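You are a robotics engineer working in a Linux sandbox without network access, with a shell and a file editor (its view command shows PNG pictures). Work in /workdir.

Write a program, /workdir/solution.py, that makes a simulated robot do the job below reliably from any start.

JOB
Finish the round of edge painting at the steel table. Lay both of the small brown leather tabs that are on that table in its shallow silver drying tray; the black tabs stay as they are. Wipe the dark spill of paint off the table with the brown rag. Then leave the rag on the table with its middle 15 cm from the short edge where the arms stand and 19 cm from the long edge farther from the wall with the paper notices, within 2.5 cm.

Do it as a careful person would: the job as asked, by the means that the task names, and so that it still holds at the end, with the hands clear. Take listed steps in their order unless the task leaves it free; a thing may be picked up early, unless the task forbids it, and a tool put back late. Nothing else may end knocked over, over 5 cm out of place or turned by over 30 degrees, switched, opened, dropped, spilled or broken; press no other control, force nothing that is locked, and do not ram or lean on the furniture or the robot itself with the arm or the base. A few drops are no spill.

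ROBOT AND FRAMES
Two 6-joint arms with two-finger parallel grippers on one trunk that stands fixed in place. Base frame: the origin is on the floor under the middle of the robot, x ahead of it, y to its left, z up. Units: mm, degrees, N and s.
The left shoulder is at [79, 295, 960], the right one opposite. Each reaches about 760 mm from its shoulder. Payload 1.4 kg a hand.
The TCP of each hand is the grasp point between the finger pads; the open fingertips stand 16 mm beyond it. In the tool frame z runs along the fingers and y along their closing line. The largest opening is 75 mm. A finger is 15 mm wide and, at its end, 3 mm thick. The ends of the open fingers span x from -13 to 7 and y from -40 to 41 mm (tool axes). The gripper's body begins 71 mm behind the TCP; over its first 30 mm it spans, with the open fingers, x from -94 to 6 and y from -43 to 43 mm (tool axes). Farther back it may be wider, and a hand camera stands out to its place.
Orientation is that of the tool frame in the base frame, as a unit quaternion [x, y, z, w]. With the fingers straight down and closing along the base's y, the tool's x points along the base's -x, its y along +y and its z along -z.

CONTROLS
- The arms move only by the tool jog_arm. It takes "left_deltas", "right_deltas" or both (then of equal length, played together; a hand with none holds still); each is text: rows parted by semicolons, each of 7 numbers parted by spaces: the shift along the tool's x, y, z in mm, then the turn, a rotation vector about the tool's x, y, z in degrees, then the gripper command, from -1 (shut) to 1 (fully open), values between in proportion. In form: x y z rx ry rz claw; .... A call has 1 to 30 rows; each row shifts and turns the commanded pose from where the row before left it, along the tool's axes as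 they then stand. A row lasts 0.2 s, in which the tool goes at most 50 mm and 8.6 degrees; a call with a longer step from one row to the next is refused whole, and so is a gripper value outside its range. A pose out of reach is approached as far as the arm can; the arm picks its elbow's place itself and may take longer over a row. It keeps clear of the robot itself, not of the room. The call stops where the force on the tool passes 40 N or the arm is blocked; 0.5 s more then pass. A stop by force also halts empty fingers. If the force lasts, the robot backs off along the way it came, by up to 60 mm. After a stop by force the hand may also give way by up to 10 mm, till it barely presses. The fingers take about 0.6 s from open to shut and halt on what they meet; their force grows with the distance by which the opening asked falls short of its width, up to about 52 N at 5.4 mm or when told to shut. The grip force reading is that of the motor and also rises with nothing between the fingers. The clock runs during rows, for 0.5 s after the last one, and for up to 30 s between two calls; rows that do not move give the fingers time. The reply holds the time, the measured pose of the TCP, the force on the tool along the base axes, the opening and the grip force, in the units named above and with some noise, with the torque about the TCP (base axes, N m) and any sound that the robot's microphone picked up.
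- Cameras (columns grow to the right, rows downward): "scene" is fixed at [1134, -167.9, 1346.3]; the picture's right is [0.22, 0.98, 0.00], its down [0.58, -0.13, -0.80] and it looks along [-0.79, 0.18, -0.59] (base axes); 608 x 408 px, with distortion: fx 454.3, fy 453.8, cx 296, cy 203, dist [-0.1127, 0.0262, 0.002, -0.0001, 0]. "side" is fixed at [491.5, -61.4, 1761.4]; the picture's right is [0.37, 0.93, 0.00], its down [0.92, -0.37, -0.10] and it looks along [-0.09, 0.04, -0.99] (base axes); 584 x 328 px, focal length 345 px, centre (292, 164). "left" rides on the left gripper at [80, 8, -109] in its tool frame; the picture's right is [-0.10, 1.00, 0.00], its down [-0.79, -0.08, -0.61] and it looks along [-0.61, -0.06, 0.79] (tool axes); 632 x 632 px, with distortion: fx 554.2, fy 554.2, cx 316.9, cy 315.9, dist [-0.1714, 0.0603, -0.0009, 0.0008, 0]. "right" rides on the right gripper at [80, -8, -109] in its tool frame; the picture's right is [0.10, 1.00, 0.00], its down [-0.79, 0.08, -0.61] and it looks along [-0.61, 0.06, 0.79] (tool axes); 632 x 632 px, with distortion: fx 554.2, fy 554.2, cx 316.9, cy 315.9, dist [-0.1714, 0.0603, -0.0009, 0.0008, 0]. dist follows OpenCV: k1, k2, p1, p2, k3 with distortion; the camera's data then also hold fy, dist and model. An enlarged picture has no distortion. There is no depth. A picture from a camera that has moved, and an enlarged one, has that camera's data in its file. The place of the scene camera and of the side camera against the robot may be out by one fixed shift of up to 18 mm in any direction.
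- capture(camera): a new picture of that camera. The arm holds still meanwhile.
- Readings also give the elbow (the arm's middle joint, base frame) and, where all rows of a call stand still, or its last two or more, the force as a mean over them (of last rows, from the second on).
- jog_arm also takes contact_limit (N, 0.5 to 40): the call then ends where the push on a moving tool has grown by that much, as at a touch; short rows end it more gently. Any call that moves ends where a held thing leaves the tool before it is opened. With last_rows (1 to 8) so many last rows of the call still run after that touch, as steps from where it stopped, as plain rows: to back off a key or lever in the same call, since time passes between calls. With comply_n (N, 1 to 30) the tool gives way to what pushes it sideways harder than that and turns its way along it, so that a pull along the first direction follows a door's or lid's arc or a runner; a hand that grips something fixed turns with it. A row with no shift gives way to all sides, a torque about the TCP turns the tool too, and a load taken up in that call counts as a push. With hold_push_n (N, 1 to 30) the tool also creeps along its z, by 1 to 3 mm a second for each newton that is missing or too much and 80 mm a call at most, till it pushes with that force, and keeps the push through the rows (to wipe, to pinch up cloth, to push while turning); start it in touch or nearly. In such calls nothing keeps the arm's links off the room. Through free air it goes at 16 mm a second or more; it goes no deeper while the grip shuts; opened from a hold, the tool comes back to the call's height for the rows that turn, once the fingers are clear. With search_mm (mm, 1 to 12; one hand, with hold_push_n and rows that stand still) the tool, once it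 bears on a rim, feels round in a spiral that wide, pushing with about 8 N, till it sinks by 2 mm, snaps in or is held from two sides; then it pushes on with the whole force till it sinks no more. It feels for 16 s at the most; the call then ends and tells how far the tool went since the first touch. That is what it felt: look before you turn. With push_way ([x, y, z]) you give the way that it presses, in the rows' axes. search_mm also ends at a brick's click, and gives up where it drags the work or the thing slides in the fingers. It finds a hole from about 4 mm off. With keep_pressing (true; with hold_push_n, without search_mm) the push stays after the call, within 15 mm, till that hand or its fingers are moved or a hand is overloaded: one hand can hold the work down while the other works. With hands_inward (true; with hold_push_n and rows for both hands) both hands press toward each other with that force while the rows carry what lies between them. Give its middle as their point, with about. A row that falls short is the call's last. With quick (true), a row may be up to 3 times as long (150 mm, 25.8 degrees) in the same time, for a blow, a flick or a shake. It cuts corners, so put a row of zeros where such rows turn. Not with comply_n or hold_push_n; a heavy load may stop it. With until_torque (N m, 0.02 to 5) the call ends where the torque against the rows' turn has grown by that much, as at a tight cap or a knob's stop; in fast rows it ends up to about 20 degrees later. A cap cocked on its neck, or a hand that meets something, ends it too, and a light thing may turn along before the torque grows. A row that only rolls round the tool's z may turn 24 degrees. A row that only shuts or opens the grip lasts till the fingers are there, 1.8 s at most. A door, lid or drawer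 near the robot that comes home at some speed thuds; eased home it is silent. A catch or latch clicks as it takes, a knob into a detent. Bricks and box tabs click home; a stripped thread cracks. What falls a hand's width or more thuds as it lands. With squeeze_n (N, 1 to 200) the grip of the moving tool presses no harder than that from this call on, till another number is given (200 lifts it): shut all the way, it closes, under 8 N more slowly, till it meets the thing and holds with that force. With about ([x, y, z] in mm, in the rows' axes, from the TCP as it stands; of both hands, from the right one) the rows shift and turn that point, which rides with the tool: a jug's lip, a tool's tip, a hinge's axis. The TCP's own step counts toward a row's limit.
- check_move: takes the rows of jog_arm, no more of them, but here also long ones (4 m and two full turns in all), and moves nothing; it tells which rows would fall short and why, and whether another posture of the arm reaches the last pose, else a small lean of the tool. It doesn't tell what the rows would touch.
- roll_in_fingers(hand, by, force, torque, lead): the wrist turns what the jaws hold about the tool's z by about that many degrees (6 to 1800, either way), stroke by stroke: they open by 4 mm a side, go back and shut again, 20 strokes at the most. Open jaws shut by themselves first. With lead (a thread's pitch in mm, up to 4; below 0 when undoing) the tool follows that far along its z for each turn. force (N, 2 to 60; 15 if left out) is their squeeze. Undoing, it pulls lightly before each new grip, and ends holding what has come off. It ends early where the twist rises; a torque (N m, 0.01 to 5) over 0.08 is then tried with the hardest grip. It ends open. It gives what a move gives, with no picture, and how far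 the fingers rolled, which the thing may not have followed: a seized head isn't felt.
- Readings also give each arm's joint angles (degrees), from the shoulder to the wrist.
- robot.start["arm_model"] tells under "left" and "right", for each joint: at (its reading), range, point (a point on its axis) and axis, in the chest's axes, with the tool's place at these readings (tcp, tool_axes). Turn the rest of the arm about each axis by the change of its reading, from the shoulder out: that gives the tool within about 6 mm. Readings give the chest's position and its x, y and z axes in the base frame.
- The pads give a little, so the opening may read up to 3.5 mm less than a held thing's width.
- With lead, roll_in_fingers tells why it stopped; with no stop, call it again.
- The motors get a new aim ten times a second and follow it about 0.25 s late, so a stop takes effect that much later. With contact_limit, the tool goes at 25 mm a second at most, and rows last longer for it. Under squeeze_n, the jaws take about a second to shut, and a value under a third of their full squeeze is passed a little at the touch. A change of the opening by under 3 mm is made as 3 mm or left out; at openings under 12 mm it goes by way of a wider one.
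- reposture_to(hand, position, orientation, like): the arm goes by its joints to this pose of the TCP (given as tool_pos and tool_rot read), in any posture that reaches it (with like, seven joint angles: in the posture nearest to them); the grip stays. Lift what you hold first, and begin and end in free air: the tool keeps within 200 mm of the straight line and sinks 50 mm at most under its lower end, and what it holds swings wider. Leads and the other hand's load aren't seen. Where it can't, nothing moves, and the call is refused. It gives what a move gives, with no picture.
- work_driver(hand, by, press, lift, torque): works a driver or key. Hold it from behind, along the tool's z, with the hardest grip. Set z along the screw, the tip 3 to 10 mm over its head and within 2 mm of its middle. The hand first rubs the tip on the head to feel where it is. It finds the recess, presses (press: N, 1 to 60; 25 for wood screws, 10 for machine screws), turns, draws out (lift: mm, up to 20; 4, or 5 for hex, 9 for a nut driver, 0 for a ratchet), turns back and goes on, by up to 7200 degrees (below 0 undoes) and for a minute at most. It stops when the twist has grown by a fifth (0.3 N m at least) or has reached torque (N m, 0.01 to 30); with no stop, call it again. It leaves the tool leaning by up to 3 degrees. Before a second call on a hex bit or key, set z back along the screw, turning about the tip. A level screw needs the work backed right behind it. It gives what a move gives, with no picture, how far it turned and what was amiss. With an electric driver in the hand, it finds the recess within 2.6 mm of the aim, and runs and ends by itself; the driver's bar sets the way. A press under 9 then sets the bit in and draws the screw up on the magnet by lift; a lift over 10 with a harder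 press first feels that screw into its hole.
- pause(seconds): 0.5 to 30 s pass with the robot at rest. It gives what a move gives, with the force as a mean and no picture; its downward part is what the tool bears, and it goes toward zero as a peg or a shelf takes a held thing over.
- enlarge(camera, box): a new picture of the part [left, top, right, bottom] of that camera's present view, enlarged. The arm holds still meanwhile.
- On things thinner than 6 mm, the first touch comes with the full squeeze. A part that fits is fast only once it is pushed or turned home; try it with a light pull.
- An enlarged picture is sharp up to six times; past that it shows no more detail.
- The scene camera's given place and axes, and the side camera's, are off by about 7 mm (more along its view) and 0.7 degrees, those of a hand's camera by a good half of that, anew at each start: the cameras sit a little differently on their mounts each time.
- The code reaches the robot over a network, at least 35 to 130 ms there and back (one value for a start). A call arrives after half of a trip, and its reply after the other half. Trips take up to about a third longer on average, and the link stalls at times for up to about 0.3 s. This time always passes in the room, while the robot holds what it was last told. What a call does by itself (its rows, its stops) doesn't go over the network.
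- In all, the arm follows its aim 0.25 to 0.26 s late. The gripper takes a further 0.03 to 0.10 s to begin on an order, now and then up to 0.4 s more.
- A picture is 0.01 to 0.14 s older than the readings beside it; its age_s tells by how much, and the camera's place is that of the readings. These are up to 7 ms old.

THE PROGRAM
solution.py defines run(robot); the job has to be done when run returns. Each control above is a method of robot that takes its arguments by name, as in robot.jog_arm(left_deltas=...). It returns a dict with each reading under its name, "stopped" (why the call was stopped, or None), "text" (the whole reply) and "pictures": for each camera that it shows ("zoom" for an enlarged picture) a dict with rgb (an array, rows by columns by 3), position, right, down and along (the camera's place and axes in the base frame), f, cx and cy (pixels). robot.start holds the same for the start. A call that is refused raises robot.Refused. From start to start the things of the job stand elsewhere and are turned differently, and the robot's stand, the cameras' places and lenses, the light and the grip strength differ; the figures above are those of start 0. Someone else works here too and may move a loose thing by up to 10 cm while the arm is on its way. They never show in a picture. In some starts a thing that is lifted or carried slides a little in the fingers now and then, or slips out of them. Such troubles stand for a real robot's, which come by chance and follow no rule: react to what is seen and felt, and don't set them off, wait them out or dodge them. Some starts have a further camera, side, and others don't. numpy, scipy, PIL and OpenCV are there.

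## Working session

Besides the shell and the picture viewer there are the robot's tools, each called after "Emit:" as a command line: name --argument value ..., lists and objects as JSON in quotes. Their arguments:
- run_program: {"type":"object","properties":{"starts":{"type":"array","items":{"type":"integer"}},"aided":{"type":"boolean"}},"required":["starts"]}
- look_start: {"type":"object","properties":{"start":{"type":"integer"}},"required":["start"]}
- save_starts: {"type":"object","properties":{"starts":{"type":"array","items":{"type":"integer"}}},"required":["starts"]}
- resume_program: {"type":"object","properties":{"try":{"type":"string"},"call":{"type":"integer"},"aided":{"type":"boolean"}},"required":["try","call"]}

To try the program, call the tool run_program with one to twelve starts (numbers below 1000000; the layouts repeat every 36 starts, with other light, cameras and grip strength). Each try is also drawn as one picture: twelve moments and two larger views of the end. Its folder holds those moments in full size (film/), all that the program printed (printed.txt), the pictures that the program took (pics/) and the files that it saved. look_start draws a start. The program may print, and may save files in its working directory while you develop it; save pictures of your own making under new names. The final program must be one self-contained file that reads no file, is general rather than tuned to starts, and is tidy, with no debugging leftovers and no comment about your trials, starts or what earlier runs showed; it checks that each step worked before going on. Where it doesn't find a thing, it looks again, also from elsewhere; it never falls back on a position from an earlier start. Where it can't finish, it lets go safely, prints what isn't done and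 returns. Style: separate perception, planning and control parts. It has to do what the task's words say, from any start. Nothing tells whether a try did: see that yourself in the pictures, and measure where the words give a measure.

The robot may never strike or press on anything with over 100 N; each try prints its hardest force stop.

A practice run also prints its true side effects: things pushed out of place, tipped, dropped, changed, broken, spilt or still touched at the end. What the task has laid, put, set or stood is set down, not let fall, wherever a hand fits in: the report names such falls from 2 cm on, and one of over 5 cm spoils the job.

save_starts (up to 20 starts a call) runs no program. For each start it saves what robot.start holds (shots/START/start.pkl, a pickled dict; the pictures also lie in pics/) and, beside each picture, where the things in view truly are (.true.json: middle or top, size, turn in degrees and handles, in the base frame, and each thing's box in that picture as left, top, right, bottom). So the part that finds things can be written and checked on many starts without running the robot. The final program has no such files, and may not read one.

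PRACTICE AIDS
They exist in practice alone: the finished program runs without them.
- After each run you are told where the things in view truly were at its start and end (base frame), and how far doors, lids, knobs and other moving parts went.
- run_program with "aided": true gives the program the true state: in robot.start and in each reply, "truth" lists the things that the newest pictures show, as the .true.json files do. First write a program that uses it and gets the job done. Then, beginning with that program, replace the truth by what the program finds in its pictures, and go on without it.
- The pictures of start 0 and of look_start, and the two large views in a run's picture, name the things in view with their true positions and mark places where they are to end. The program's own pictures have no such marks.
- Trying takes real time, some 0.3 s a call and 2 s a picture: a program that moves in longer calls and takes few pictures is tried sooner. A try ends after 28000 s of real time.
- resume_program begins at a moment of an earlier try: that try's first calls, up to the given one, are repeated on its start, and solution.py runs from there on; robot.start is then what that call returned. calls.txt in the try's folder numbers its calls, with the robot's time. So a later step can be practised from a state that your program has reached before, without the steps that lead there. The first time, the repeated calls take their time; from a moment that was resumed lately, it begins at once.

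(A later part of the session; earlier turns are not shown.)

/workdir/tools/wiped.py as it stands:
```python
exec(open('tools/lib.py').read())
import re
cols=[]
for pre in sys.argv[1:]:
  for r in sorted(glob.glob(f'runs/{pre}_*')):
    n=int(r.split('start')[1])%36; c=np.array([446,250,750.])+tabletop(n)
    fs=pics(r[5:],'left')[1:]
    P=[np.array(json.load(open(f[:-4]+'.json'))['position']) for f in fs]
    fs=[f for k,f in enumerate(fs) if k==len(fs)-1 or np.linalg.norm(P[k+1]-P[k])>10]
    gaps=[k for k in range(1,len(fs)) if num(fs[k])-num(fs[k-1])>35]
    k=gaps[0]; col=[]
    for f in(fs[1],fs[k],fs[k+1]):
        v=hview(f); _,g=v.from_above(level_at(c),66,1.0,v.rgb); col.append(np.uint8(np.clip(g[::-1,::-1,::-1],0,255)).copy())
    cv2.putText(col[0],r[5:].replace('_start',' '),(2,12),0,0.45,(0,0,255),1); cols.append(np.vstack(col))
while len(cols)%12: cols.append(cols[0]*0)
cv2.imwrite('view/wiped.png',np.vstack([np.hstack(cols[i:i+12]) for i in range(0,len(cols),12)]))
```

View /workdir/view/wiped.png

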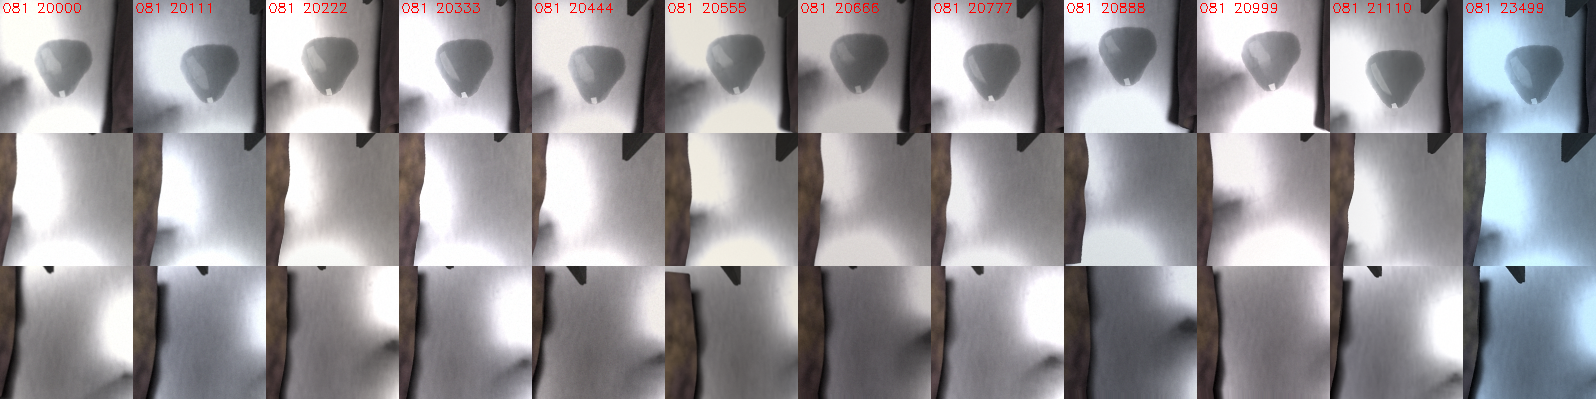

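Emit:
run_program --starts '[21001,21112,21223,21334,21445,21556,21667,21778,21889,22000,22111,22222]'

```text
start 21001: the program ran to its end; ended at 335 s after 358 calls; force stops 0; side effects: none; picture: runs/082_start21001/film.png
truly, at the start (base frame, mm): leather tab middle [342.0, -135.0, 751.0], turned -90.0 degrees; drying tray middle [550.0, -295.0, 758.0], turned 0.0 degrees; leather tab middle [372.0, -65.0, 751.0], turned -90.0 degrees; wiping rag middle [386.0, 93.0, 760.0], its own corners [[307.0, 137.0, 759.0], [312.0, 41.0, 762.0], [460.0, 20.0, 757.0], [452.0, 113.0, 760.0]], 39% lying open; steel table top [880.0, 30.0, 750.0], turned -90.0 degrees; pink paint box flap middle [314.0, -202.0, 807.0], turned to -0.0 degrees (shut 0.0, open 115.0); leather tab middle [449.0, 26.0, 751.0], turned -45.0 degrees; leather tab middle [389.0, -22.0, 751.0], turned -40.0 degrees; leather tab middle [290.0, -118.0, 751.0], turned -58.0 degrees; leather tab middle [432.0, -20.0, 754.0], turned 33.0 degrees; leather tab middle [420.0, -25.0, 752.0], turned 75.0 degrees; leather tab middle [469.0, -8.0, 758.0], turned 1.0 degrees; leather tab middle [274.0, -43.0, 751.0], turned -88.0 degrees; edge paint box middle [310.0, -244.0, 788.0], turned -95.0 degrees; leather tab middle [397.0, -36.0, 753.0], turned -79.0 degrees; leather tab middle [476.0, -3.0, 753.0], turned 3.0 degrees
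truly, at the end (base frame, mm): leather tab middle [587.0, -295.0, 753.0], turned -89.0 degrees; drying tray middle [551.0, -295.0, 758.0], turned 0.0 degrees; leather tab middle [515.0, -298.0, 753.0], turned -178.0 degrees; wiping rag middle [401.0, 220.0, 760.0], its own corners [[326.0, 266.0, 759.0], [326.0, 166.0, 760.0], [472.0, 148.0, 763.0], [468.0, 240.0, 759.0]], 40% lying open; steel table top [880.0, 30.0, 750.0], turned -90.0 degrees; pink box roller middle [308.0, -274.0, 794.0], turned to 0.0 degrees (shut 0.0, open 360.0); edge paint box middle [310.0, -244.0, 788.0], turned -95.0 degrees; pink paint box flap middle [314.0, -202.0, 807.0], turned to -0.0 degrees (shut 0.0, open 115.0); round bamboo stand middle [324.0, -248.0, 759.0], turned -90.0 degrees; leather tab middle [410.0, -194.0, 761.0], turned 11.0 degrees; leather tab middle [394.0, -186.0, 755.0], turned -35.0 degrees; leather tab middle [420.0, -203.0, 753.0], turned 18.0 degrees; leather tab middle [434.0, -214.0, 753.0], turned -30.0 degrees; leather tab middle [423.0, -196.0, 759.0], turned -12.0 degrees; leather tab middle [375.0, -168.0, 755.0], turned -63.0 degrees; leather tab middle [389.0, -173.0, 752.0], turned 10.0 degrees
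truly, parts that move: pink paint box flap turns from 0 (shut) to 115 (open) degrees: -0 at the start, -0 to -0 on the way, -0 at the end; pink box roller turns from 0 (shut) to 360 (open) degrees: 0 at the start, 0 to 0 on the way, 0 at the end
Done.

start 21112: the program ran to its end; ended at 351 s after 374 calls; force stops 0; side effects: none; picture: runs/082_start21112/film.png
truly, at the start (base frame, mm): leather tab middle [392.0, -85.0, 751.0], turned -90.0 degrees; drying tray middle [600.0, -245.0, 758.0], turned 0.0 degrees; leather tab middle [410.0, -7.0, 751.0], turned 91.0 degrees; wiping rag middle [436.0, 143.0, 760.0], its own corners [[357.0, 187.0, 759.0], [362.0, 91.0, 762.0], [510.0, 70.0, 757.0], [502.0, 163.0, 760.0]], 39% lying open; steel table top [930.0, 80.0, 750.0], turned -90.0 degrees; pink paint box flap middle [364.0, -152.0, 807.0], turned to -0.0 degrees (shut 0.0, open 115.0); leather tab middle [340.0, -68.0, 751.0], turned -58.0 degrees; edge paint box middle [360.0, -194.0, 788.0], turned -95.0 degrees; leather tab middle [324.0, 7.0, 751.0], turned -88.0 degrees; pink box roller middle [358.0, -224.0, 794.0], turned to 0.0 degrees (shut 0.0, open 360.0); leather tab middle [347.0, 14.0, 751.0], turned -66.0 degrees; leather tab middle [370.0, 3.0, 751.0], turned -68.0 degrees; leather tab middle [419.0, -96.0, 754.0], turned -45.0 degrees; leather tab middle [432.0, -76.0, 759.0], turned 2.0 degrees; leather tab middle [423.0, -82.0, 753.0], turned -13.0 degrees; leather tab middle [426.0, -52.0, 754.0], turned 37.0 degrees
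truly, at the end (base frame, mm): leather tab middle [633.0, -247.0, 753.0], turned -83.0 degrees; drying tray middle [600.0, -245.0, 758.0], turned 0.0 degrees; leather tab middle [564.0, -247.0, 753.0], turned 7.0 degrees; wiping rag middle [441.0, 282.0, 760.0], its own corners [[364.0, 328.0, 759.0], [371.0, 226.0, 760.0], [518.0, 214.0, 764.0], [507.0, 304.0, 759.0]], 40% lying open; steel table top [930.0, 80.0, 750.0], turned -90.0 degrees; pink box roller middle [358.0, -224.0, 794.0], turned to 0.0 degrees (shut 0.0, open 360.0); edge paint box middle [360.0, -194.0, 788.0], turned -95.0 degrees; round bamboo stand middle [374.0, -199.0, 759.0], turned -90.0 degrees; pink paint box flap middle [364.0, -152.0, 807.0], turned to -0.0 degrees (shut 0.0, open 115.0); leather tab middle [460.0, -144.0, 761.0], turned 11.0 degrees; leather tab middle [444.0, -137.0, 755.0], turned -35.0 degrees; leather tab middle [470.0, -153.0, 753.0], turned 18.0 degrees; leather tab middle [484.0, -164.0, 753.0], turned -30.0 degrees; leather tab middle [425.0, -118.0, 755.0], turned -63.0 degrees; leather tab middle [473.0, -146.0, 759.0], turned -12.0 degrees; leather tab middle [475.0, -136.0, 755.0], turned -127.0 degrees
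truly, parts that move: pink paint box flap turns from 0 (shut) to 115 (open) degrees: -0 at the start, -0 to -0 on the way, -0 at the end; pink box roller turns from 0 (shut) to 360 (open) degrees: 0 at the start, 0 to 0 on the way, 0 at the end
Done.

start 21223: the program ran to its end; ended at 370 s after 406 calls; force stops 0; side effects: leather tab was let fall 2 cm into its place; picture: runs/082_start21223/film.png
truly, at the start (base frame, mm): leather tab middle [442.0, -85.0, 751.0], turned -90.0 degrees; drying tray middle [650.0, -245.0, 758.0], turned 0.0 degrees; leather tab middle [472.0, -15.0, 751.0], turned -90.0 degrees; wiping rag middle [486.0, 143.0, 760.0], its own corners [[407.0, 187.0, 759.0], [412.0, 91.0, 762.0], [560.0, 70.0, 757.0], [552.0, 163.0, 760.0]], 39% lying open; pink paint box flap middle [414.0, -152.0, 807.0], turned to -0.0 degrees (shut 0.0, open 115.0); edge paint box middle [410.0, -194.0, 788.0], turned -95.0 degrees; pink box roller middle [408.0, -224.0, 794.0], turned to 0.0 degrees (shut 0.0, open 360.0); round bamboo stand middle [424.0, -199.0, 759.0], turned -90.0 degrees; leather tab middle [390.0, -68.0, 751.0], turned -58.0 degrees; leather tab middle [475.0, -118.0, 755.0], turned -63.0 degrees; leather tab middle [469.0, -96.0, 754.0], turned -45.0 degrees; leather tab middle [494.0, -136.0, 755.0], turned -35.0 degrees; leather tab middle [489.0, -123.0, 752.0], turned 10.0 degrees; leather tab middle [484.0, -106.0, 752.0], turned 20.0 degrees; leather tab middle [473.0, -82.0, 753.0], turned -13.0 degrees; leather tab middle [493.0, -99.0, 759.0], turned -43.0 degrees
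truly, at the end (base frame, mm): leather tab middle [617.0, -246.0, 753.0], turned -89.0 degrees; drying tray middle [651.0, -245.0, 758.0], turned 0.0 degrees; leather tab middle [696.0, -243.0, 753.0], turned -175.0 degrees; wiping rag middle [496.0, 270.0, 760.0], its own corners [[426.0, 322.0, 759.0], [419.0, 220.0, 760.0], [563.0, 195.0, 765.0], [564.0, 287.0, 759.0]], 40% lying open; steel table top [980.0, 80.0, 750.0], turned -90.0 degrees; pink box roller middle [408.0, -224.0, 794.0], turned to 0.0 degrees (shut 0.0, open 360.0); edge paint box middle [410.0, -194.0, 788.0], turned -95.0 degrees; round bamboo stand middle [424.0, -199.0, 759.0], turned -90.0 degrees; pink paint box flap middle [414.0, -152.0, 807.0], turned to -0.0 degrees (shut 0.0, open 115.0); leather tab middle [494.0, -137.0, 755.0], turned -35.0 degrees; leather tab middle [475.0, -118.0, 755.0], turned -63.0 degrees; leather tab middle [510.0, -144.0, 761.0], turned 11.0 degrees; leather tab middle [390.0, -68.0, 751.0], turned -58.0 degrees; leather tab middle [489.0, -123.0, 752.0], turned 10.0 degrees; leather tab middle [534.0, -164.0, 753.0], turned -30.0 degrees; leather tab middle [523.0, -146.0, 759.0], turned -12.0 degrees
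truly, parts that move: pink paint box flap turns from 0 (shut) to 115 (open) degrees: -0 at the start, -0 to -0 on the way, -0 at the end; pink box roller turns from 0 (shut) to 360 (open) degrees: 0 at the start, 0 to 0 on the way, 0 at the end
Done.

start 21334: the program ran to its end; ended at 339 s after 369 calls; force stops 0; side effects: none; picture: runs/082_start21334/film.png
truly, at the start (base frame, mm): leather tab middle [392.0, -85.0, 751.0], turned -90.0 degrees; drying tray middle [600.0, -245.0, 758.0], turned 0.0 degrees; leather tab middle [422.0, -15.0, 751.0], turned -90.0 degrees; wiping rag middle [436.0, 143.0, 760.0], its own corners [[357.0, 187.0, 759.0], [362.0, 91.0, 762.0], [510.0, 70.0, 757.0], [502.0, 163.0, 760.0]], 39% lying open; steel table top [930.0, 80.0, 750.0], turned -90.0 degrees; pink paint box flap middle [364.0, -152.0, 807.0], turned to -0.0 degrees (shut 0.0, open 115.0); leather tab middle [340.0, -68.0, 751.0], turned -58.0 degrees; edge paint box middle [360.0, -194.0, 788.0], turned -95.0 degrees; pink box roller middle [358.0, -224.0, 794.0], turned to 0.0 degrees (shut 0.0, open 360.0); leather tab middle [324.0, 7.0, 751.0], turned -88.0 degrees; leather tab middle [347.0, 14.0, 751.0], turned -66.0 degrees; leather tab middle [370.0, 3.0, 751.0], turned -68.0 degrees; round bamboo stand middle [374.0, -199.0, 759.0], turned -90.0 degrees; leather tab middle [419.0, -96.0, 754.0], turned -45.0 degrees; leather tab middle [423.0, -82.0, 753.0], turned -13.0 degrees; leather tab middle [432.0, -76.0, 759.0], turned 2.0 degrees
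truly, at the end (base frame, mm): leather tab middle [637.0, -253.0, 753.0], turned -82.0 degrees; drying tray middle [600.0, -244.0, 758.0], turned 0.0 degrees; leather tab middle [564.0, -241.0, 753.0], turned -173.0 degrees; wiping rag middle [448.0, 276.0, 760.0], its own corners [[375.0, 324.0, 759.0], [374.0, 224.0, 763.0], [520.0, 204.0, 763.0], [515.0, 295.0, 759.0]], 40% lying open; steel table top [930.0, 80.0, 750.0], turned -90.0 degrees; pink box roller middle [358.0, -224.0, 794.0], turned to 0.0 degrees (shut 0.0, open 360.0); edge paint box middle [360.0, -194.0, 788.0], turned -95.0 degrees; round bamboo stand middle [374.0, -199.0, 759.0], turned -90.0 degrees; pink paint box flap middle [364.0, -152.0, 807.0], turned to -0.0 degrees (shut 0.0, open 115.0); leather tab middle [444.0, -137.0, 755.0], turned -35.0 degrees; leather tab middle [460.0, -144.0, 761.0], turned 11.0 degrees; leather tab middle [470.0, -153.0, 753.0], turned 18.0 degrees; leather tab middle [484.0, -164.0, 753.0], turned -30.0 degrees; leather tab middle [425.0, -118.0, 755.0], turned -63.0 degrees; leather tab middle [473.0, -146.0, 759.0], turned -12.0 degrees; leather tab middle [439.0, -123.0, 752.0], turned 10.0 degrees
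truly, parts that move: pink paint box flap turns from 0 (shut) to 115 (open) degrees: -0 at the start, -0 to -0 on the way, -0 at the end; pink box roller turns from 0 (shut) to 360 (open) degrees: 0 at the start, 0 to 0 on the way, 0 at the end
Done.

start 21445: the program ran to its end; ended at 350 s after 387 calls; force stops 0; side effects: none; picture: runs/082_start21445/film.png
truly, at the start (base frame, mm): leather tab middle [392.0, -135.0, 751.0], turned -90.0 degrees; drying tray middle [600.0, -295.0, 758.0], turned 0.0 degrees; leather tab middle [422.0, -65.0, 751.0], turned -90.0 degrees; wiping rag middle [436.0, 93.0, 760.0], its own corners [[357.0, 137.0, 759.0], [362.0, 41.0, 762.0], [510.0, 20.0, 757.0], [502.0, 113.0, 760.0]], 39% lying open; steel table top [930.0, 30.0, 750.0], turned -90.0 degrees; pink box roller middle [358.0, -274.0, 794.0], turned to 0.0 degrees (shut 0.0, open 360.0); leather tab middle [324.0, -43.0, 751.0], turned -88.0 degrees; leather tab middle [346.0, -36.0, 751.0], turned -66.0 degrees; edge paint box middle [360.0, -244.0, 788.0], turned -95.0 degrees; leather tab middle [370.0, -47.0, 751.0], turned -68.0 degrees; round bamboo stand middle [374.0, -249.0, 759.0], turned -90.0 degrees; pink paint box flap middle [364.0, -202.0, 807.0], turned to -0.0 degrees (shut 0.0, open 115.0); leather tab middle [439.0, -23.0, 751.0], turned -40.0 degrees; leather tab middle [340.0, -118.0, 751.0], turned -58.0 degrees; leather tab middle [447.0, -36.0, 753.0], turned -79.0 degrees; leather tab middle [470.0, -25.0, 752.0], turned 75.0 degrees
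truly, at the end (base frame, mm): leather tab middle [615.0, -294.0, 753.0], turned -90.0 degrees; drying tray middle [600.0, -295.0, 758.0], turned 0.0 degrees; leather tab middle [551.0, -295.0, 753.0], turned 180.0 degrees; wiping rag middle [451.0, 221.0, 760.0], its own corners [[379.0, 272.0, 759.0], [373.0, 172.0, 762.0], [517.0, 144.0, 764.0], [520.0, 236.0, 759.0]], 40% lying open; steel table top [930.0, 30.0, 750.0], turned -90.0 degrees; pink box roller middle [358.0, -274.0, 794.0], turned to 0.0 degrees (shut 0.0, open 360.0); edge paint box middle [360.0, -244.0, 788.0], turned -95.0 degrees; pink paint box flap middle [364.0, -202.0, 807.0], turned to -0.0 degrees (shut 0.0, open 115.0); round bamboo stand middle [374.0, -249.0, 759.0], turned -90.0 degrees; leather tab middle [444.0, -187.0, 755.0], turned -35.0 degrees; leather tab middle [460.0, -194.0, 761.0], turned 11.0 degrees; leather tab middle [425.0, -168.0, 755.0], turned -63.0 degrees; leather tab middle [470.0, -203.0, 753.0], turned 18.0 degrees; leather tab middle [484.0, -214.0, 753.0], turned -30.0 degrees; leather tab middle [439.0, -173.0, 752.0], turned 10.0 degrees; leather tab middle [473.0, -196.0, 759.0], turned -12.0 degrees
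truly, parts that move: pink box roller turns from 0 (shut) to 360 (open) degrees: 0 at the start, 0 to 0 on the way, 0 at the end; pink paint box flap turns from 0 (shut) to 115 (open) degrees: -0 at the start, -0 to -0 on the way, -0 at the end
Done.

start 21556: the program ran to its end; ended at 359 s after 407 calls; force stops 0; side effects: none; picture: runs/082_start21556/film.png
truly, at the start (base frame, mm): leather tab middle [392.0, -85.0, 751.0], turned -90.0 degrees; drying tray middle [600.0, -245.0, 758.0], turned 0.0 degrees; leather tab middle [422.0, -15.0, 751.0], turned -90.0 degrees; wiping rag middle [436.0, 143.0, 760.0], its own corners [[357.0, 187.0, 759.0], [362.0, 91.0, 762.0], [510.0, 70.0, 757.0], [502.0, 163.0, 760.0]], 39% lying open; steel table top [930.0, 80.0, 750.0], turned -90.0 degrees; pink paint box flap middle [364.0, -152.0, 807.0], turned to -0.0 degrees (shut 0.0, open 115.0); edge paint box middle [360.0, -194.0, 788.0], turned -95.0 degrees; pink box roller middle [358.0, -224.0, 794.0], turned to 0.0 degrees (shut 0.0, open 360.0); leather tab middle [340.0, -68.0, 751.0], turned -58.0 degrees; round bamboo stand middle [374.0, -199.0, 759.0], turned -90.0 degrees; leather tab middle [419.0, -96.0, 754.0], turned -45.0 degrees; leather tab middle [425.0, -118.0, 755.0], turned -63.0 degrees; leather tab middle [423.0, -82.0, 753.0], turned -13.0 degrees; leather tab middle [432.0, -76.0, 759.0], turned 2.0 degrees; leather tab middle [429.0, -78.0, 755.0], turned -7.0 degrees; leather tab middle [324.0, 7.0, 751.0], turned -88.0 degrees
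truly, at the end (base frame, mm): leather tab middle [606.0, -245.0, 753.0], turned -86.0 degrees; drying tray middle [601.0, -245.0, 758.0], turned 0.0 degrees; leather tab middle [561.0, -237.0, 753.0], turned -174.0 degrees; wiping rag middle [450.0, 271.0, 760.0], its own corners [[374.0, 317.0, 759.0], [378.0, 215.0, 758.0], [525.0, 202.0, 763.0], [517.0, 294.0, 759.0]], 40% lying open; steel table top [930.0, 80.0, 750.0], turned -90.0 degrees; pink box roller middle [358.0, -224.0, 794.0], turned to 0.0 degrees (shut 0.0, open 360.0); edge paint box middle [360.0, -194.0, 788.0], turned -95.0 degrees; round bamboo stand middle [374.0, -199.0, 759.0], turned -90.0 degrees; pink paint box flap middle [364.0, -152.0, 807.0], turned to -0.0 degrees (shut 0.0, open 115.0); leather tab middle [460.0, -144.0, 761.0], turned 11.0 degrees; leather tab middle [444.0, -137.0, 755.0], turned -35.0 degrees; leather tab middle [470.0, -153.0, 753.0], turned 18.0 degrees; leather tab middle [484.0, -164.0, 753.0], turned -30.0 degrees; leather tab middle [425.0, -118.0, 755.0], turned -63.0 degrees; leather tab middle [473.0, -146.0, 759.0], turned -12.0 degrees; leather tab middle [475.0, -136.0, 755.0], turned -127.0 degrees
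truly, parts that move: pink paint box flap turns from 0 (shut) to 115 (open) degrees: -0 at the start, -0 to -0 on the way, -0 at the end; pink box roller turns from 0 (shut) to 360 (open) degrees: 0 at the start, 0 to 0 on the way, 0 at the end
Done.

start 21667: the program ran to its end; ended at 360 s after 383 calls; force stops 0; side effects: none; picture: runs/082_start21667/film.png
truly, at the start (base frame, mm): leather tab middle [392.0, -85.0, 751.0], turned -90.0 degrees; drying tray middle [600.0, -245.0, 758.0], turned 0.0 degrees; leather tab middle [422.0, -15.0, 751.0], turned -90.0 degrees; wiping rag middle [436.0, 143.0, 760.0], its own corners [[357.0, 187.0, 759.0], [362.0, 91.0, 762.0], [510.0, 70.0, 757.0], [502.0, 163.0, 760.0]], 39% lying open; pink box roller middle [358.0, -224.0, 794.0], turned to 0.0 degrees (shut 0.0, open 360.0); leather tab middle [347.0, 14.0, 751.0], turned -66.0 degrees; leather tab middle [324.0, 7.0, 751.0], turned -88.0 degrees; leather tab middle [370.0, 3.0, 751.0], turned -68.0 degrees; edge paint box middle [360.0, -194.0, 788.0], turned -95.0 degrees; leather tab middle [439.0, 27.0, 751.0], turned -40.0 degrees; leather tab middle [447.0, 14.0, 753.0], turned -79.0 degrees; round bamboo stand middle [374.0, -199.0, 759.0], turned -90.0 degrees; leather tab middle [499.0, 76.0, 751.0], turned -45.0 degrees; leather tab middle [470.0, 25.0, 752.0], turned 75.0 degrees; leather tab middle [482.0, 30.0, 754.0], turned 33.0 degrees; pink paint box flap middle [364.0, -152.0, 807.0], turned to -0.0 degrees (shut 0.0, open 115.0)
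truly, at the end (base frame, mm): leather tab middle [622.0, -245.0, 753.0], turned -80.0 degrees; drying tray middle [600.0, -245.0, 758.0], turned 0.0 degrees; leather tab middle [550.0, -246.0, 753.0], turned -171.0 degrees; wiping rag middle [444.0, 279.0, 760.0], its own corners [[365.0, 322.0, 759.0], [374.0, 221.0, 758.0], [522.0, 211.0, 763.0], [508.0, 302.0, 759.0]], 41% lying open; steel table top [930.0, 80.0, 750.0], turned -90.0 degrees; pink box roller middle [358.0, -224.0, 794.0], turned to 0.0 degrees (shut 0.0, open 360.0); edge paint box middle [360.0, -194.0, 788.0], turned -95.0 degrees; round bamboo stand middle [374.0, -199.0, 759.0], turned -90.0 degrees; pink paint box flap middle [364.0, -152.0, 807.0], turned to -0.0 degrees (shut 0.0, open 115.0); leather tab middle [444.0, -137.0, 755.0], turned -35.0 degrees; leather tab middle [460.0, -144.0, 761.0], turned 11.0 degrees; leather tab middle [470.0, -153.0, 753.0], turned 18.0 degrees; leather tab middle [484.0, -164.0, 753.0], turned -30.0 degrees; leather tab middle [425.0, -118.0, 755.0], turned -63.0 degrees; leather tab middle [473.0, -146.0, 759.0], turned -12.0 degrees; leather tab middle [475.0, -136.0, 755.0], turned -127.0 degrees
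truly, parts that move: pink box roller turns from 0 (shut) to 360 (open) degrees: 0 at the start, 0 to 0 on the way, 0 at the end; pink paint box flap turns from 0 (shut) to 115 (open) degrees: -0 at the start, -0 to -0 on the way, -0 at the end
Done.

start 21778: the program ran to its end; ended at 377 s after 381 calls; force stops 0; side effects: none; picture: runs/082_start21778/film.png
truly, at the start (base frame, mm): leather tab middle [392.0, -85.0, 751.0], turned -90.0 degrees; drying tray middle [600.0, -245.0, 758.0], turned 0.0 degrees; leather tab middle [422.0, -15.0, 751.0], turned -90.0 degrees; wiping rag middle [436.0, 143.0, 760.0], its own corners [[357.0, 187.0, 759.0], [362.0, 91.0, 762.0], [510.0, 70.0, 757.0], [502.0, 163.0, 760.0]], 39% lying open; steel table top [930.0, 80.0, 750.0], turned -90.0 degrees; pink paint box flap middle [364.0, -152.0, 807.0], turned to -0.0 degrees (shut 0.0, open 115.0); leather tab middle [340.0, -68.0, 751.0], turned -58.0 degrees; edge paint box middle [360.0, -194.0, 788.0], turned -95.0 degrees; leather tab middle [324.0, 7.0, 751.0], turned -88.0 degrees; pink box roller middle [358.0, -224.0, 794.0], turned to 0.0 degrees (shut 0.0, open 360.0); leather tab middle [347.0, 14.0, 751.0], turned -66.0 degrees; leather tab middle [370.0, 3.0, 751.0], turned -68.0 degrees; leather tab middle [439.0, 27.0, 751.0], turned -40.0 degrees; leather tab middle [499.0, 76.0, 751.0], turned -45.0 degrees; leather tab middle [419.0, -96.0, 754.0], turned -45.0 degrees; leather tab middle [432.0, -76.0, 759.0], turned 2.0 degrees
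truly, at the end (base frame, mm): leather tab middle [632.0, -246.0, 753.0], turned -84.0 degrees; drying tray middle [600.0, -245.0, 758.0], turned 0.0 degrees; leather tab middle [560.0, -248.0, 753.0], turned -174.0 degrees; wiping rag middle [442.0, 279.0, 760.0], its own corners [[369.0, 331.0, 759.0], [366.0, 230.0, 759.0], [512.0, 206.0, 761.0], [509.0, 297.0, 759.0]], 40% lying open; steel table top [930.0, 80.0, 750.0], turned -90.0 degrees; pink box roller middle [358.0, -224.0, 794.0], turned to 0.0 degrees (shut 0.0, open 360.0); edge paint box middle [360.0, -194.0, 788.0], turned -95.0 degrees; round bamboo stand middle [374.0, -199.0, 759.0], turned -90.0 degrees; pink paint box flap middle [364.0, -152.0, 807.0], turned to -0.0 degrees (shut 0.0, open 115.0); leather tab middle [444.0, -137.0, 755.0], turned -35.0 degrees; leather tab middle [460.0, -144.0, 761.0], turned 11.0 degrees; leather tab middle [470.0, -153.0, 753.0], turned 18.0 degrees; leather tab middle [484.0, -164.0, 753.0], turned -30.0 degrees; leather tab middle [425.0, -118.0, 755.0], turned -63.0 degrees; leather tab middle [473.0, -146.0, 759.0], turned -12.0 degrees; leather tab middle [439.0, -123.0, 752.0], turned 10.0 degrees
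truly, parts that move: pink paint box flap turns from 0 (shut) to 115 (open) degrees: -0 at the start, -0 to -0 on the way, -0 at the end; pink box roller turns from 0 (shut) to 360 (open) degrees: 0 at the start, 0 to 0 on the way, 0 at the end
Done.

start 21889: the program ran to its end; ended at 342 s after 385 calls; force stops 0; side effects: none; picture: runs/082_start21889/film.png
truly, at the start (base frame, mm): leather tab middle [373.0, -80.0, 751.0], turned -57.0 degrees; drying tray middle [600.0, -245.0, 758.0], turned 0.0 degrees; leather tab middle [422.0, -15.0, 751.0], turned -90.0 degrees; wiping rag middle [436.0, 143.0, 760.0], its own corners [[357.0, 187.0, 759.0], [362.0, 91.0, 762.0], [510.0, 70.0, 757.0], [502.0, 163.0, 760.0]], 39% lying open; steel table top [930.0, 80.0, 750.0], turned -90.0 degrees; pink paint box flap middle [364.0, -152.0, 807.0], turned to -0.0 degrees (shut 0.0, open 115.0); edge paint box middle [360.0, -194.0, 788.0], turned -95.0 degrees; pink box roller middle [358.0, -224.0, 794.0], turned to 0.0 degrees (shut 0.0, open 360.0); round bamboo stand middle [374.0, -199.0, 759.0], turned -90.0 degrees; leather tab middle [425.0, -118.0, 755.0], turned -63.0 degrees; leather tab middle [419.0, -96.0, 754.0], turned -45.0 degrees; leather tab middle [444.0, -136.0, 755.0], turned -35.0 degrees; leather tab middle [443.0, -99.0, 759.0], turned -43.0 degrees; leather tab middle [439.0, -123.0, 752.0], turned 10.0 degrees; leather tab middle [460.0, -144.0, 761.0], turned 11.0 degrees; leather tab middle [434.0, -106.0, 752.0], turned 20.0 degrees
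truly, at the end (base frame, mm): leather tab middle [634.0, -243.0, 753.0], turned -173.0 degrees; drying tray middle [600.0, -245.0, 758.0], turned 0.0 degrees; leather tab middle [561.0, -245.0, 753.0], turned -172.0 degrees; wiping rag middle [444.0, 277.0, 760.0], its own corners [[368.0, 321.0, 759.0], [373.0, 219.0, 758.0], [522.0, 211.0, 760.0], [511.0, 302.0, 759.0]], 40% lying open; steel table top [930.0, 80.0, 750.0], turned -90.0 degrees; pink box roller middle [358.0, -224.0, 794.0], turned to 0.0 degrees (shut 0.0, open 360.0); edge paint box middle [360.0, -194.0, 788.0], turned -95.0 degrees; round bamboo stand middle [374.0, -199.0, 759.0], turned -90.0 degrees; pink paint box flap middle [364.0, -152.0, 807.0], turned to -0.0 degrees (shut 0.0, open 115.0); leather tab middle [444.0, -136.0, 755.0], turned -35.0 degrees; leather tab middle [460.0, -144.0, 761.0], turned 11.0 degrees; leather tab middle [470.0, -153.0, 753.0], turned 18.0 degrees; leather tab middle [484.0, -164.0, 753.0], turned -30.0 degrees; leather tab middle [425.0, -118.0, 755.0], turned -63.0 degrees; leather tab middle [473.0, -146.0, 759.0], turned -12.0 degrees; leather tab middle [439.0, -123.0, 752.0], turned 10.0 degrees
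truly, parts that move: pink paint box flap turns from 0 (shut) to 115 (open) degrees: -0 at the start, -0 to -0 on the way, -0 at the end; pink box roller turns from 0 (shut) to 360 (open) degrees: 0 at the start, 0 to 0 on the way, 0 at the end
Done.

start 22000: the program ran to its end; ended at 334 s after 358 calls; force stops 0; side effects: none; picture: runs/082_start22000/film.png
truly, at the start (base frame, mm): leather tab middle [318.0, -26.0, 751.0], turned -73.0 degrees; drying tray middle [550.0, -195.0, 758.0], turned 0.0 degrees; leather tab middle [372.0, 35.0, 751.0], turned -90.0 degrees; wiping rag middle [386.0, 193.0, 760.0], its own corners [[307.0, 237.0, 759.0], [312.0, 141.0, 762.0], [460.0, 120.0, 757.0], [452.0, 213.0, 760.0]], 39% lying open; steel table top [880.0, 130.0, 750.0], turned -90.0 degrees; pink paint box flap middle [314.0, -102.0, 807.0], turned to -0.0 degrees (shut 0.0, open 115.0); edge paint box middle [310.0, -144.0, 788.0], turned -95.0 degrees; pink box roller middle [308.0, -174.0, 794.0], turned to 0.0 degrees (shut 0.0, open 360.0); leather tab middle [290.0, -18.0, 751.0], turned -58.0 degrees; round bamboo stand middle [324.0, -149.0, 759.0], turned -90.0 degrees; leather tab middle [369.0, -46.0, 754.0], turned -45.0 degrees; leather tab middle [375.0, -68.0, 755.0], turned -63.0 degrees; leather tab middle [382.0, -26.0, 759.0], turned 2.0 degrees; leather tab middle [373.0, -32.0, 753.0], turned -13.0 degrees; leather tab middle [379.0, -28.0, 755.0], turned -7.0 degrees; leather tab middle [393.0, -49.0, 759.0], turned -43.0 degrees
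truly, at the end (base frame, mm): leather tab middle [580.0, -195.0, 753.0], turned -80.0 degrees; drying tray middle [550.0, -195.0, 758.0], turned 0.0 degrees; leather tab middle [513.0, -201.0, 753.0], turned -169.0 degrees; wiping rag middle [396.0, 318.0, 760.0], its own corners [[322.0, 366.0, 759.0], [323.0, 264.0, 759.0], [469.0, 248.0, 763.0], [461.0, 340.0, 759.0]], 40% lying open; steel table top [880.0, 130.0, 750.0], turned -90.0 degrees; pink box roller middle [308.0, -174.0, 794.0], turned to 0.0 degrees (shut 0.0, open 360.0); edge paint box middle [310.0, -144.0, 788.0], turned -95.0 degrees; round bamboo stand middle [324.0, -149.0, 759.0], turned -90.0 degrees; pink paint box flap middle [314.0, -102.0, 807.0], turned to -0.0 degrees (shut 0.0, open 115.0); leather tab middle [434.0, -114.0, 753.0], turned -30.0 degrees; leather tab middle [410.0, -94.0, 761.0], turned 11.0 degrees; leather tab middle [420.0, -103.0, 753.0], turned 18.0 degrees; leather tab middle [394.0, -86.0, 755.0], turned -35.0 degrees; leather tab middle [423.0, -96.0, 759.0], turned -12.0 degrees; leather tab middle [448.0, 124.0, 751.0], turned -41.0 degrees; leather tab middle [297.0, 64.0, 751.0], turned -66.0 degrees
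truly, parts that move: pink paint box flap turns from 0 (shut) to 115 (open) degrees: -0 at the start, -0 to -0 on the way, -0 at the end; pink box roller turns from 0 (shut) to 360 (open) degrees: 0 at the start, 0 to 0 on the way, 0 at the end
Done.

start 22111: the program ran to its end; ended at 407 s after 440 calls; force stops 0; side effects: none; picture: runs/082_start22111/film.png
truly, at the start (base frame, mm): leather tab middle [372.0, -35.0, 751.0], turned 171.0 degrees; drying tray middle [600.0, -195.0, 758.0], turned 0.0 degrees; leather tab middle [422.0, 35.0, 751.0], turned -90.0 degrees; wiping rag middle [436.0, 193.0, 760.0], its own corners [[357.0, 237.0, 759.0], [362.0, 141.0, 762.0], [510.0, 120.0, 757.0], [502.0, 213.0, 760.0]], 39% lying open; steel table top [930.0, 130.0, 750.0], turned -90.0 degrees; leather tab middle [499.0, 126.0, 751.0], turned -45.0 degrees; leather tab middle [439.0, 77.0, 751.0], turned -40.0 degrees; leather tab middle [347.0, 64.0, 751.0], turned -66.0 degrees; pink box roller middle [358.0, -174.0, 794.0], turned to 0.0 degrees (shut 0.0, open 360.0); leather tab middle [324.0, 57.0, 751.0], turned -88.0 degrees; leather tab middle [370.0, 53.0, 751.0], turned -68.0 degrees; leather tab middle [482.0, 80.0, 754.0], turned 33.0 degrees; leather tab middle [470.0, 75.0, 752.0], turned 75.0 degrees; leather tab middle [447.0, 64.0, 753.0], turned -79.0 degrees; leather tab middle [519.0, 92.0, 758.0], turned 1.0 degrees; leather tab middle [526.0, 96.0, 753.0], turned 3.0 degrees
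truly, at the end (base frame, mm): leather tab middle [555.0, -195.0, 753.0], turned -172.0 degrees; drying tray middle [601.0, -195.0, 758.0], turned 0.0 degrees; leather tab middle [618.0, -193.0, 753.0], turned -173.0 degrees; wiping rag middle [441.0, 326.0, 760.0], its own corners [[364.0, 372.0, 759.0], [370.0, 270.0, 756.0], [519.0, 256.0, 760.0], [506.0, 345.0, 759.0]], 40% lying open; steel table top [930.0, 130.0, 750.0], turned -90.0 degrees; pink box roller middle [358.0, -174.0, 794.0], turned to 0.0 degrees (shut 0.0, open 360.0); edge paint box middle [360.0, -144.0, 788.0], turned -95.0 degrees; round bamboo stand middle [374.0, -149.0, 759.0], turned -90.0 degrees; pink paint box flap middle [364.0, -102.0, 807.0], turned to -0.0 degrees (shut 0.0, open 115.0); leather tab middle [347.0, 64.0, 751.0], turned -66.0 degrees; leather tab middle [324.0, 57.0, 751.0], turned -88.0 degrees; leather tab middle [370.0, 53.0, 751.0], turned -68.0 degrees; leather tab middle [500.0, 126.0, 751.0], turned -50.0 degrees; leather tab middle [460.0, -94.0, 761.0], turned 11.0 degrees; leather tab middle [484.0, -114.0, 753.0], turned -30.0 degrees; leather tab middle [444.0, -86.0, 755.0], turned -35.0 degrees
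truly, parts that move: pink box roller turns from 0 (shut) to 360 (open) degrees: 0 at the start, 0 to 0 on the way, 0 at the end; pink paint box flap turns from 0 (shut) to 115 (open) degrees: -0 at the start, -0 to -0 on the way, -0 at the end
Done.

start 22222: the program ran to its end; ended at 373 s after 406 calls; force stops 0; side effects: none; picture: runs/082_start22222/film.png
truly, at the start (base frame, mm): leather tab middle [424.0, -24.0, 751.0], turned 59.0 degrees; drying tray middle [650.0, -195.0, 758.0], turned 0.0 degrees; leather tab middle [457.0, 43.0, 751.0], turned 166.0 degrees; wiping rag middle [486.0, 193.0, 760.0], its own corners [[407.0, 237.0, 759.0], [412.0, 141.0, 762.0], [560.0, 120.0, 757.0], [552.0, 213.0, 760.0]], 39% lying open; steel table top [980.0, 130.0, 750.0], turned -90.0 degrees; pink paint box flap middle [414.0, -102.0, 807.0], turned to -0.0 degrees (shut 0.0, open 115.0); edge paint box middle [410.0, -144.0, 788.0], turned -95.0 degrees; pink box roller middle [408.0, -174.0, 794.0], turned to 0.0 degrees (shut 0.0, open 360.0); leather tab middle [390.0, -18.0, 751.0], turned -58.0 degrees; round bamboo stand middle [424.0, -148.0, 759.0], turned -90.0 degrees; leather tab middle [469.0, -46.0, 754.0], turned -45.0 degrees; leather tab middle [475.0, -68.0, 755.0], turned -63.0 degrees; leather tab middle [374.0, 57.0, 751.0], turned -88.0 degrees; leather tab middle [473.0, -32.0, 753.0], turned -13.0 degrees; leather tab middle [479.0, -28.0, 755.0], turned -7.0 degrees; leather tab middle [482.0, -25.0, 759.0], turned 2.0 degrees
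truly, at the end (base frame, mm): leather tab middle [610.0, -200.0, 753.0], turned 12.0 degrees; drying tray middle [649.0, -195.0, 758.0], turned 0.0 degrees; leather tab middle [672.0, -206.0, 753.0], turned -169.0 degrees; wiping rag middle [490.0, 330.0, 760.0], its own corners [[412.0, 373.0, 759.0], [420.0, 271.0, 758.0], [568.0, 265.0, 763.0], [555.0, 356.0, 759.0]], 40% lying open; steel table top [980.0, 130.0, 750.0], turned -90.0 degrees; pink box roller middle [408.0, -174.0, 794.0], turned to 0.0 degrees (shut 0.0, open 360.0); edge paint box middle [410.0, -144.0, 788.0], turned -95.0 degrees; round bamboo stand middle [424.0, -148.0, 759.0], turned -90.0 degrees; pink paint box flap middle [414.0, -102.0, 807.0], turned to -0.0 degrees (shut 0.0, open 115.0); leather tab middle [374.0, 57.0, 751.0], turned -88.0 degrees; leather tab middle [396.0, 64.0, 751.0], turned -66.0 degrees
truly, parts that move: pink paint box flap turns from 0 (shut) to 115 (open) degrees: -0 at the start, -0 to -0 on the way, -0 at the end; pink box roller turns from 0 (shut) to 360 (open) degrees: 0 at the start, 0 to 0 on the way, 0 at the end
Done.
```

```bash
cd /workdir && python3 tools/wiped.py 082; cat runs/082_start21223/printed.txt; ls runs/082_start21223; head -c 600 runs/082_start21223/calls.txt; echo; wc -l runs/082_start21223/calls.txt; ls runs/082_start21223/pics/*.png | xargs -n1 basename | tr '\n' ' '
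```

```text
Done.
calls.txt
film
film.png
pics
printed.txt
solution.py
1 2.4 s jog_arm
2 2.6 s capture
3 5.6 s check_move
4 5.7 s check_move
5 5.8 s check_move
6 5.9 s check_move
7 8.2 s jog_arm
8 8.3 s capture
9 9.5 s pause
10 9.6 s capture
11 10.1 s check_move
12 10.3 s check_move
13 12.1 s jog_arm
14 12.2 s capture
15 13.4 s pause
16 13.5 s capture
17 15.0 s jog_arm
18 15.1 s check_move
19 18.3 s jog_arm
20 18.4 s capture
21 19.6 s pause
22 19.8 s capture
23 20.0 s check_move
24 22.0 s jog_arm
25 22.1 s capture
26 23.3 s pause
27 23.4 s capture
28 23.6 s enlarge
29 24.1 s capture
30 25.2 s pause
31 25.4 s capture
32 25.6 s enlarge
33 25.9 s check_move
34 26.1 
406 runs/082_start21223/calls.txt
000_left.png 000_right.png 000_scene.png 000_side.png 002_scene.png 009_right.png 011_right.png 015_right.png 018_right.png 022_right.png 025_right.png 028_right.png 030_right.png 031_zoom.png 033_right.png 035_right.png 036_zoom.png 043_right.png 045_right.png 048_scene.png 049_side.png 052_right.png 054_right.png 058_right.png 060_right.png 063_right.png 066_right.png 067_zoom.png 079_right.png 081_right.png 082_zoom.png 099_right.png 101_right.png 102_zoom.png 115_right.png 118_right.png 130_scene.png 156_right.png 158_right.png 163_right.png 165_right.png 172_right.png 174_right.png 177_right.png 179_right.png 186_right.png 188_right.png 192_right.png 194_right.png 199_right.png 201_right.png 202_zoom.png 205_right.png 207_right.png 212_right.png 214_right.png 215_zoom.png 232_right.png 234_right.png 235_zoom.png 251_right.png 253_right.png 275_scene.png 276_side.png 277_right.png 279_right.png 303_right.png 305_right.png 307_scene.png 310_left.png 312_left.png 313_left.png 315_left.png 318_left.png 320_left.png 324_left.png 327_left.png 330_left.png 332_left.png 384_left.png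 386_left.png 389_left.png 391_left.png 394_scene.png 395_side.png 399_left.png 401_left.png 405_left.png 407_left.png 410_left.png 412_left.png 436_scene.png 437_side.png 441_left.png 443_left.png 
```

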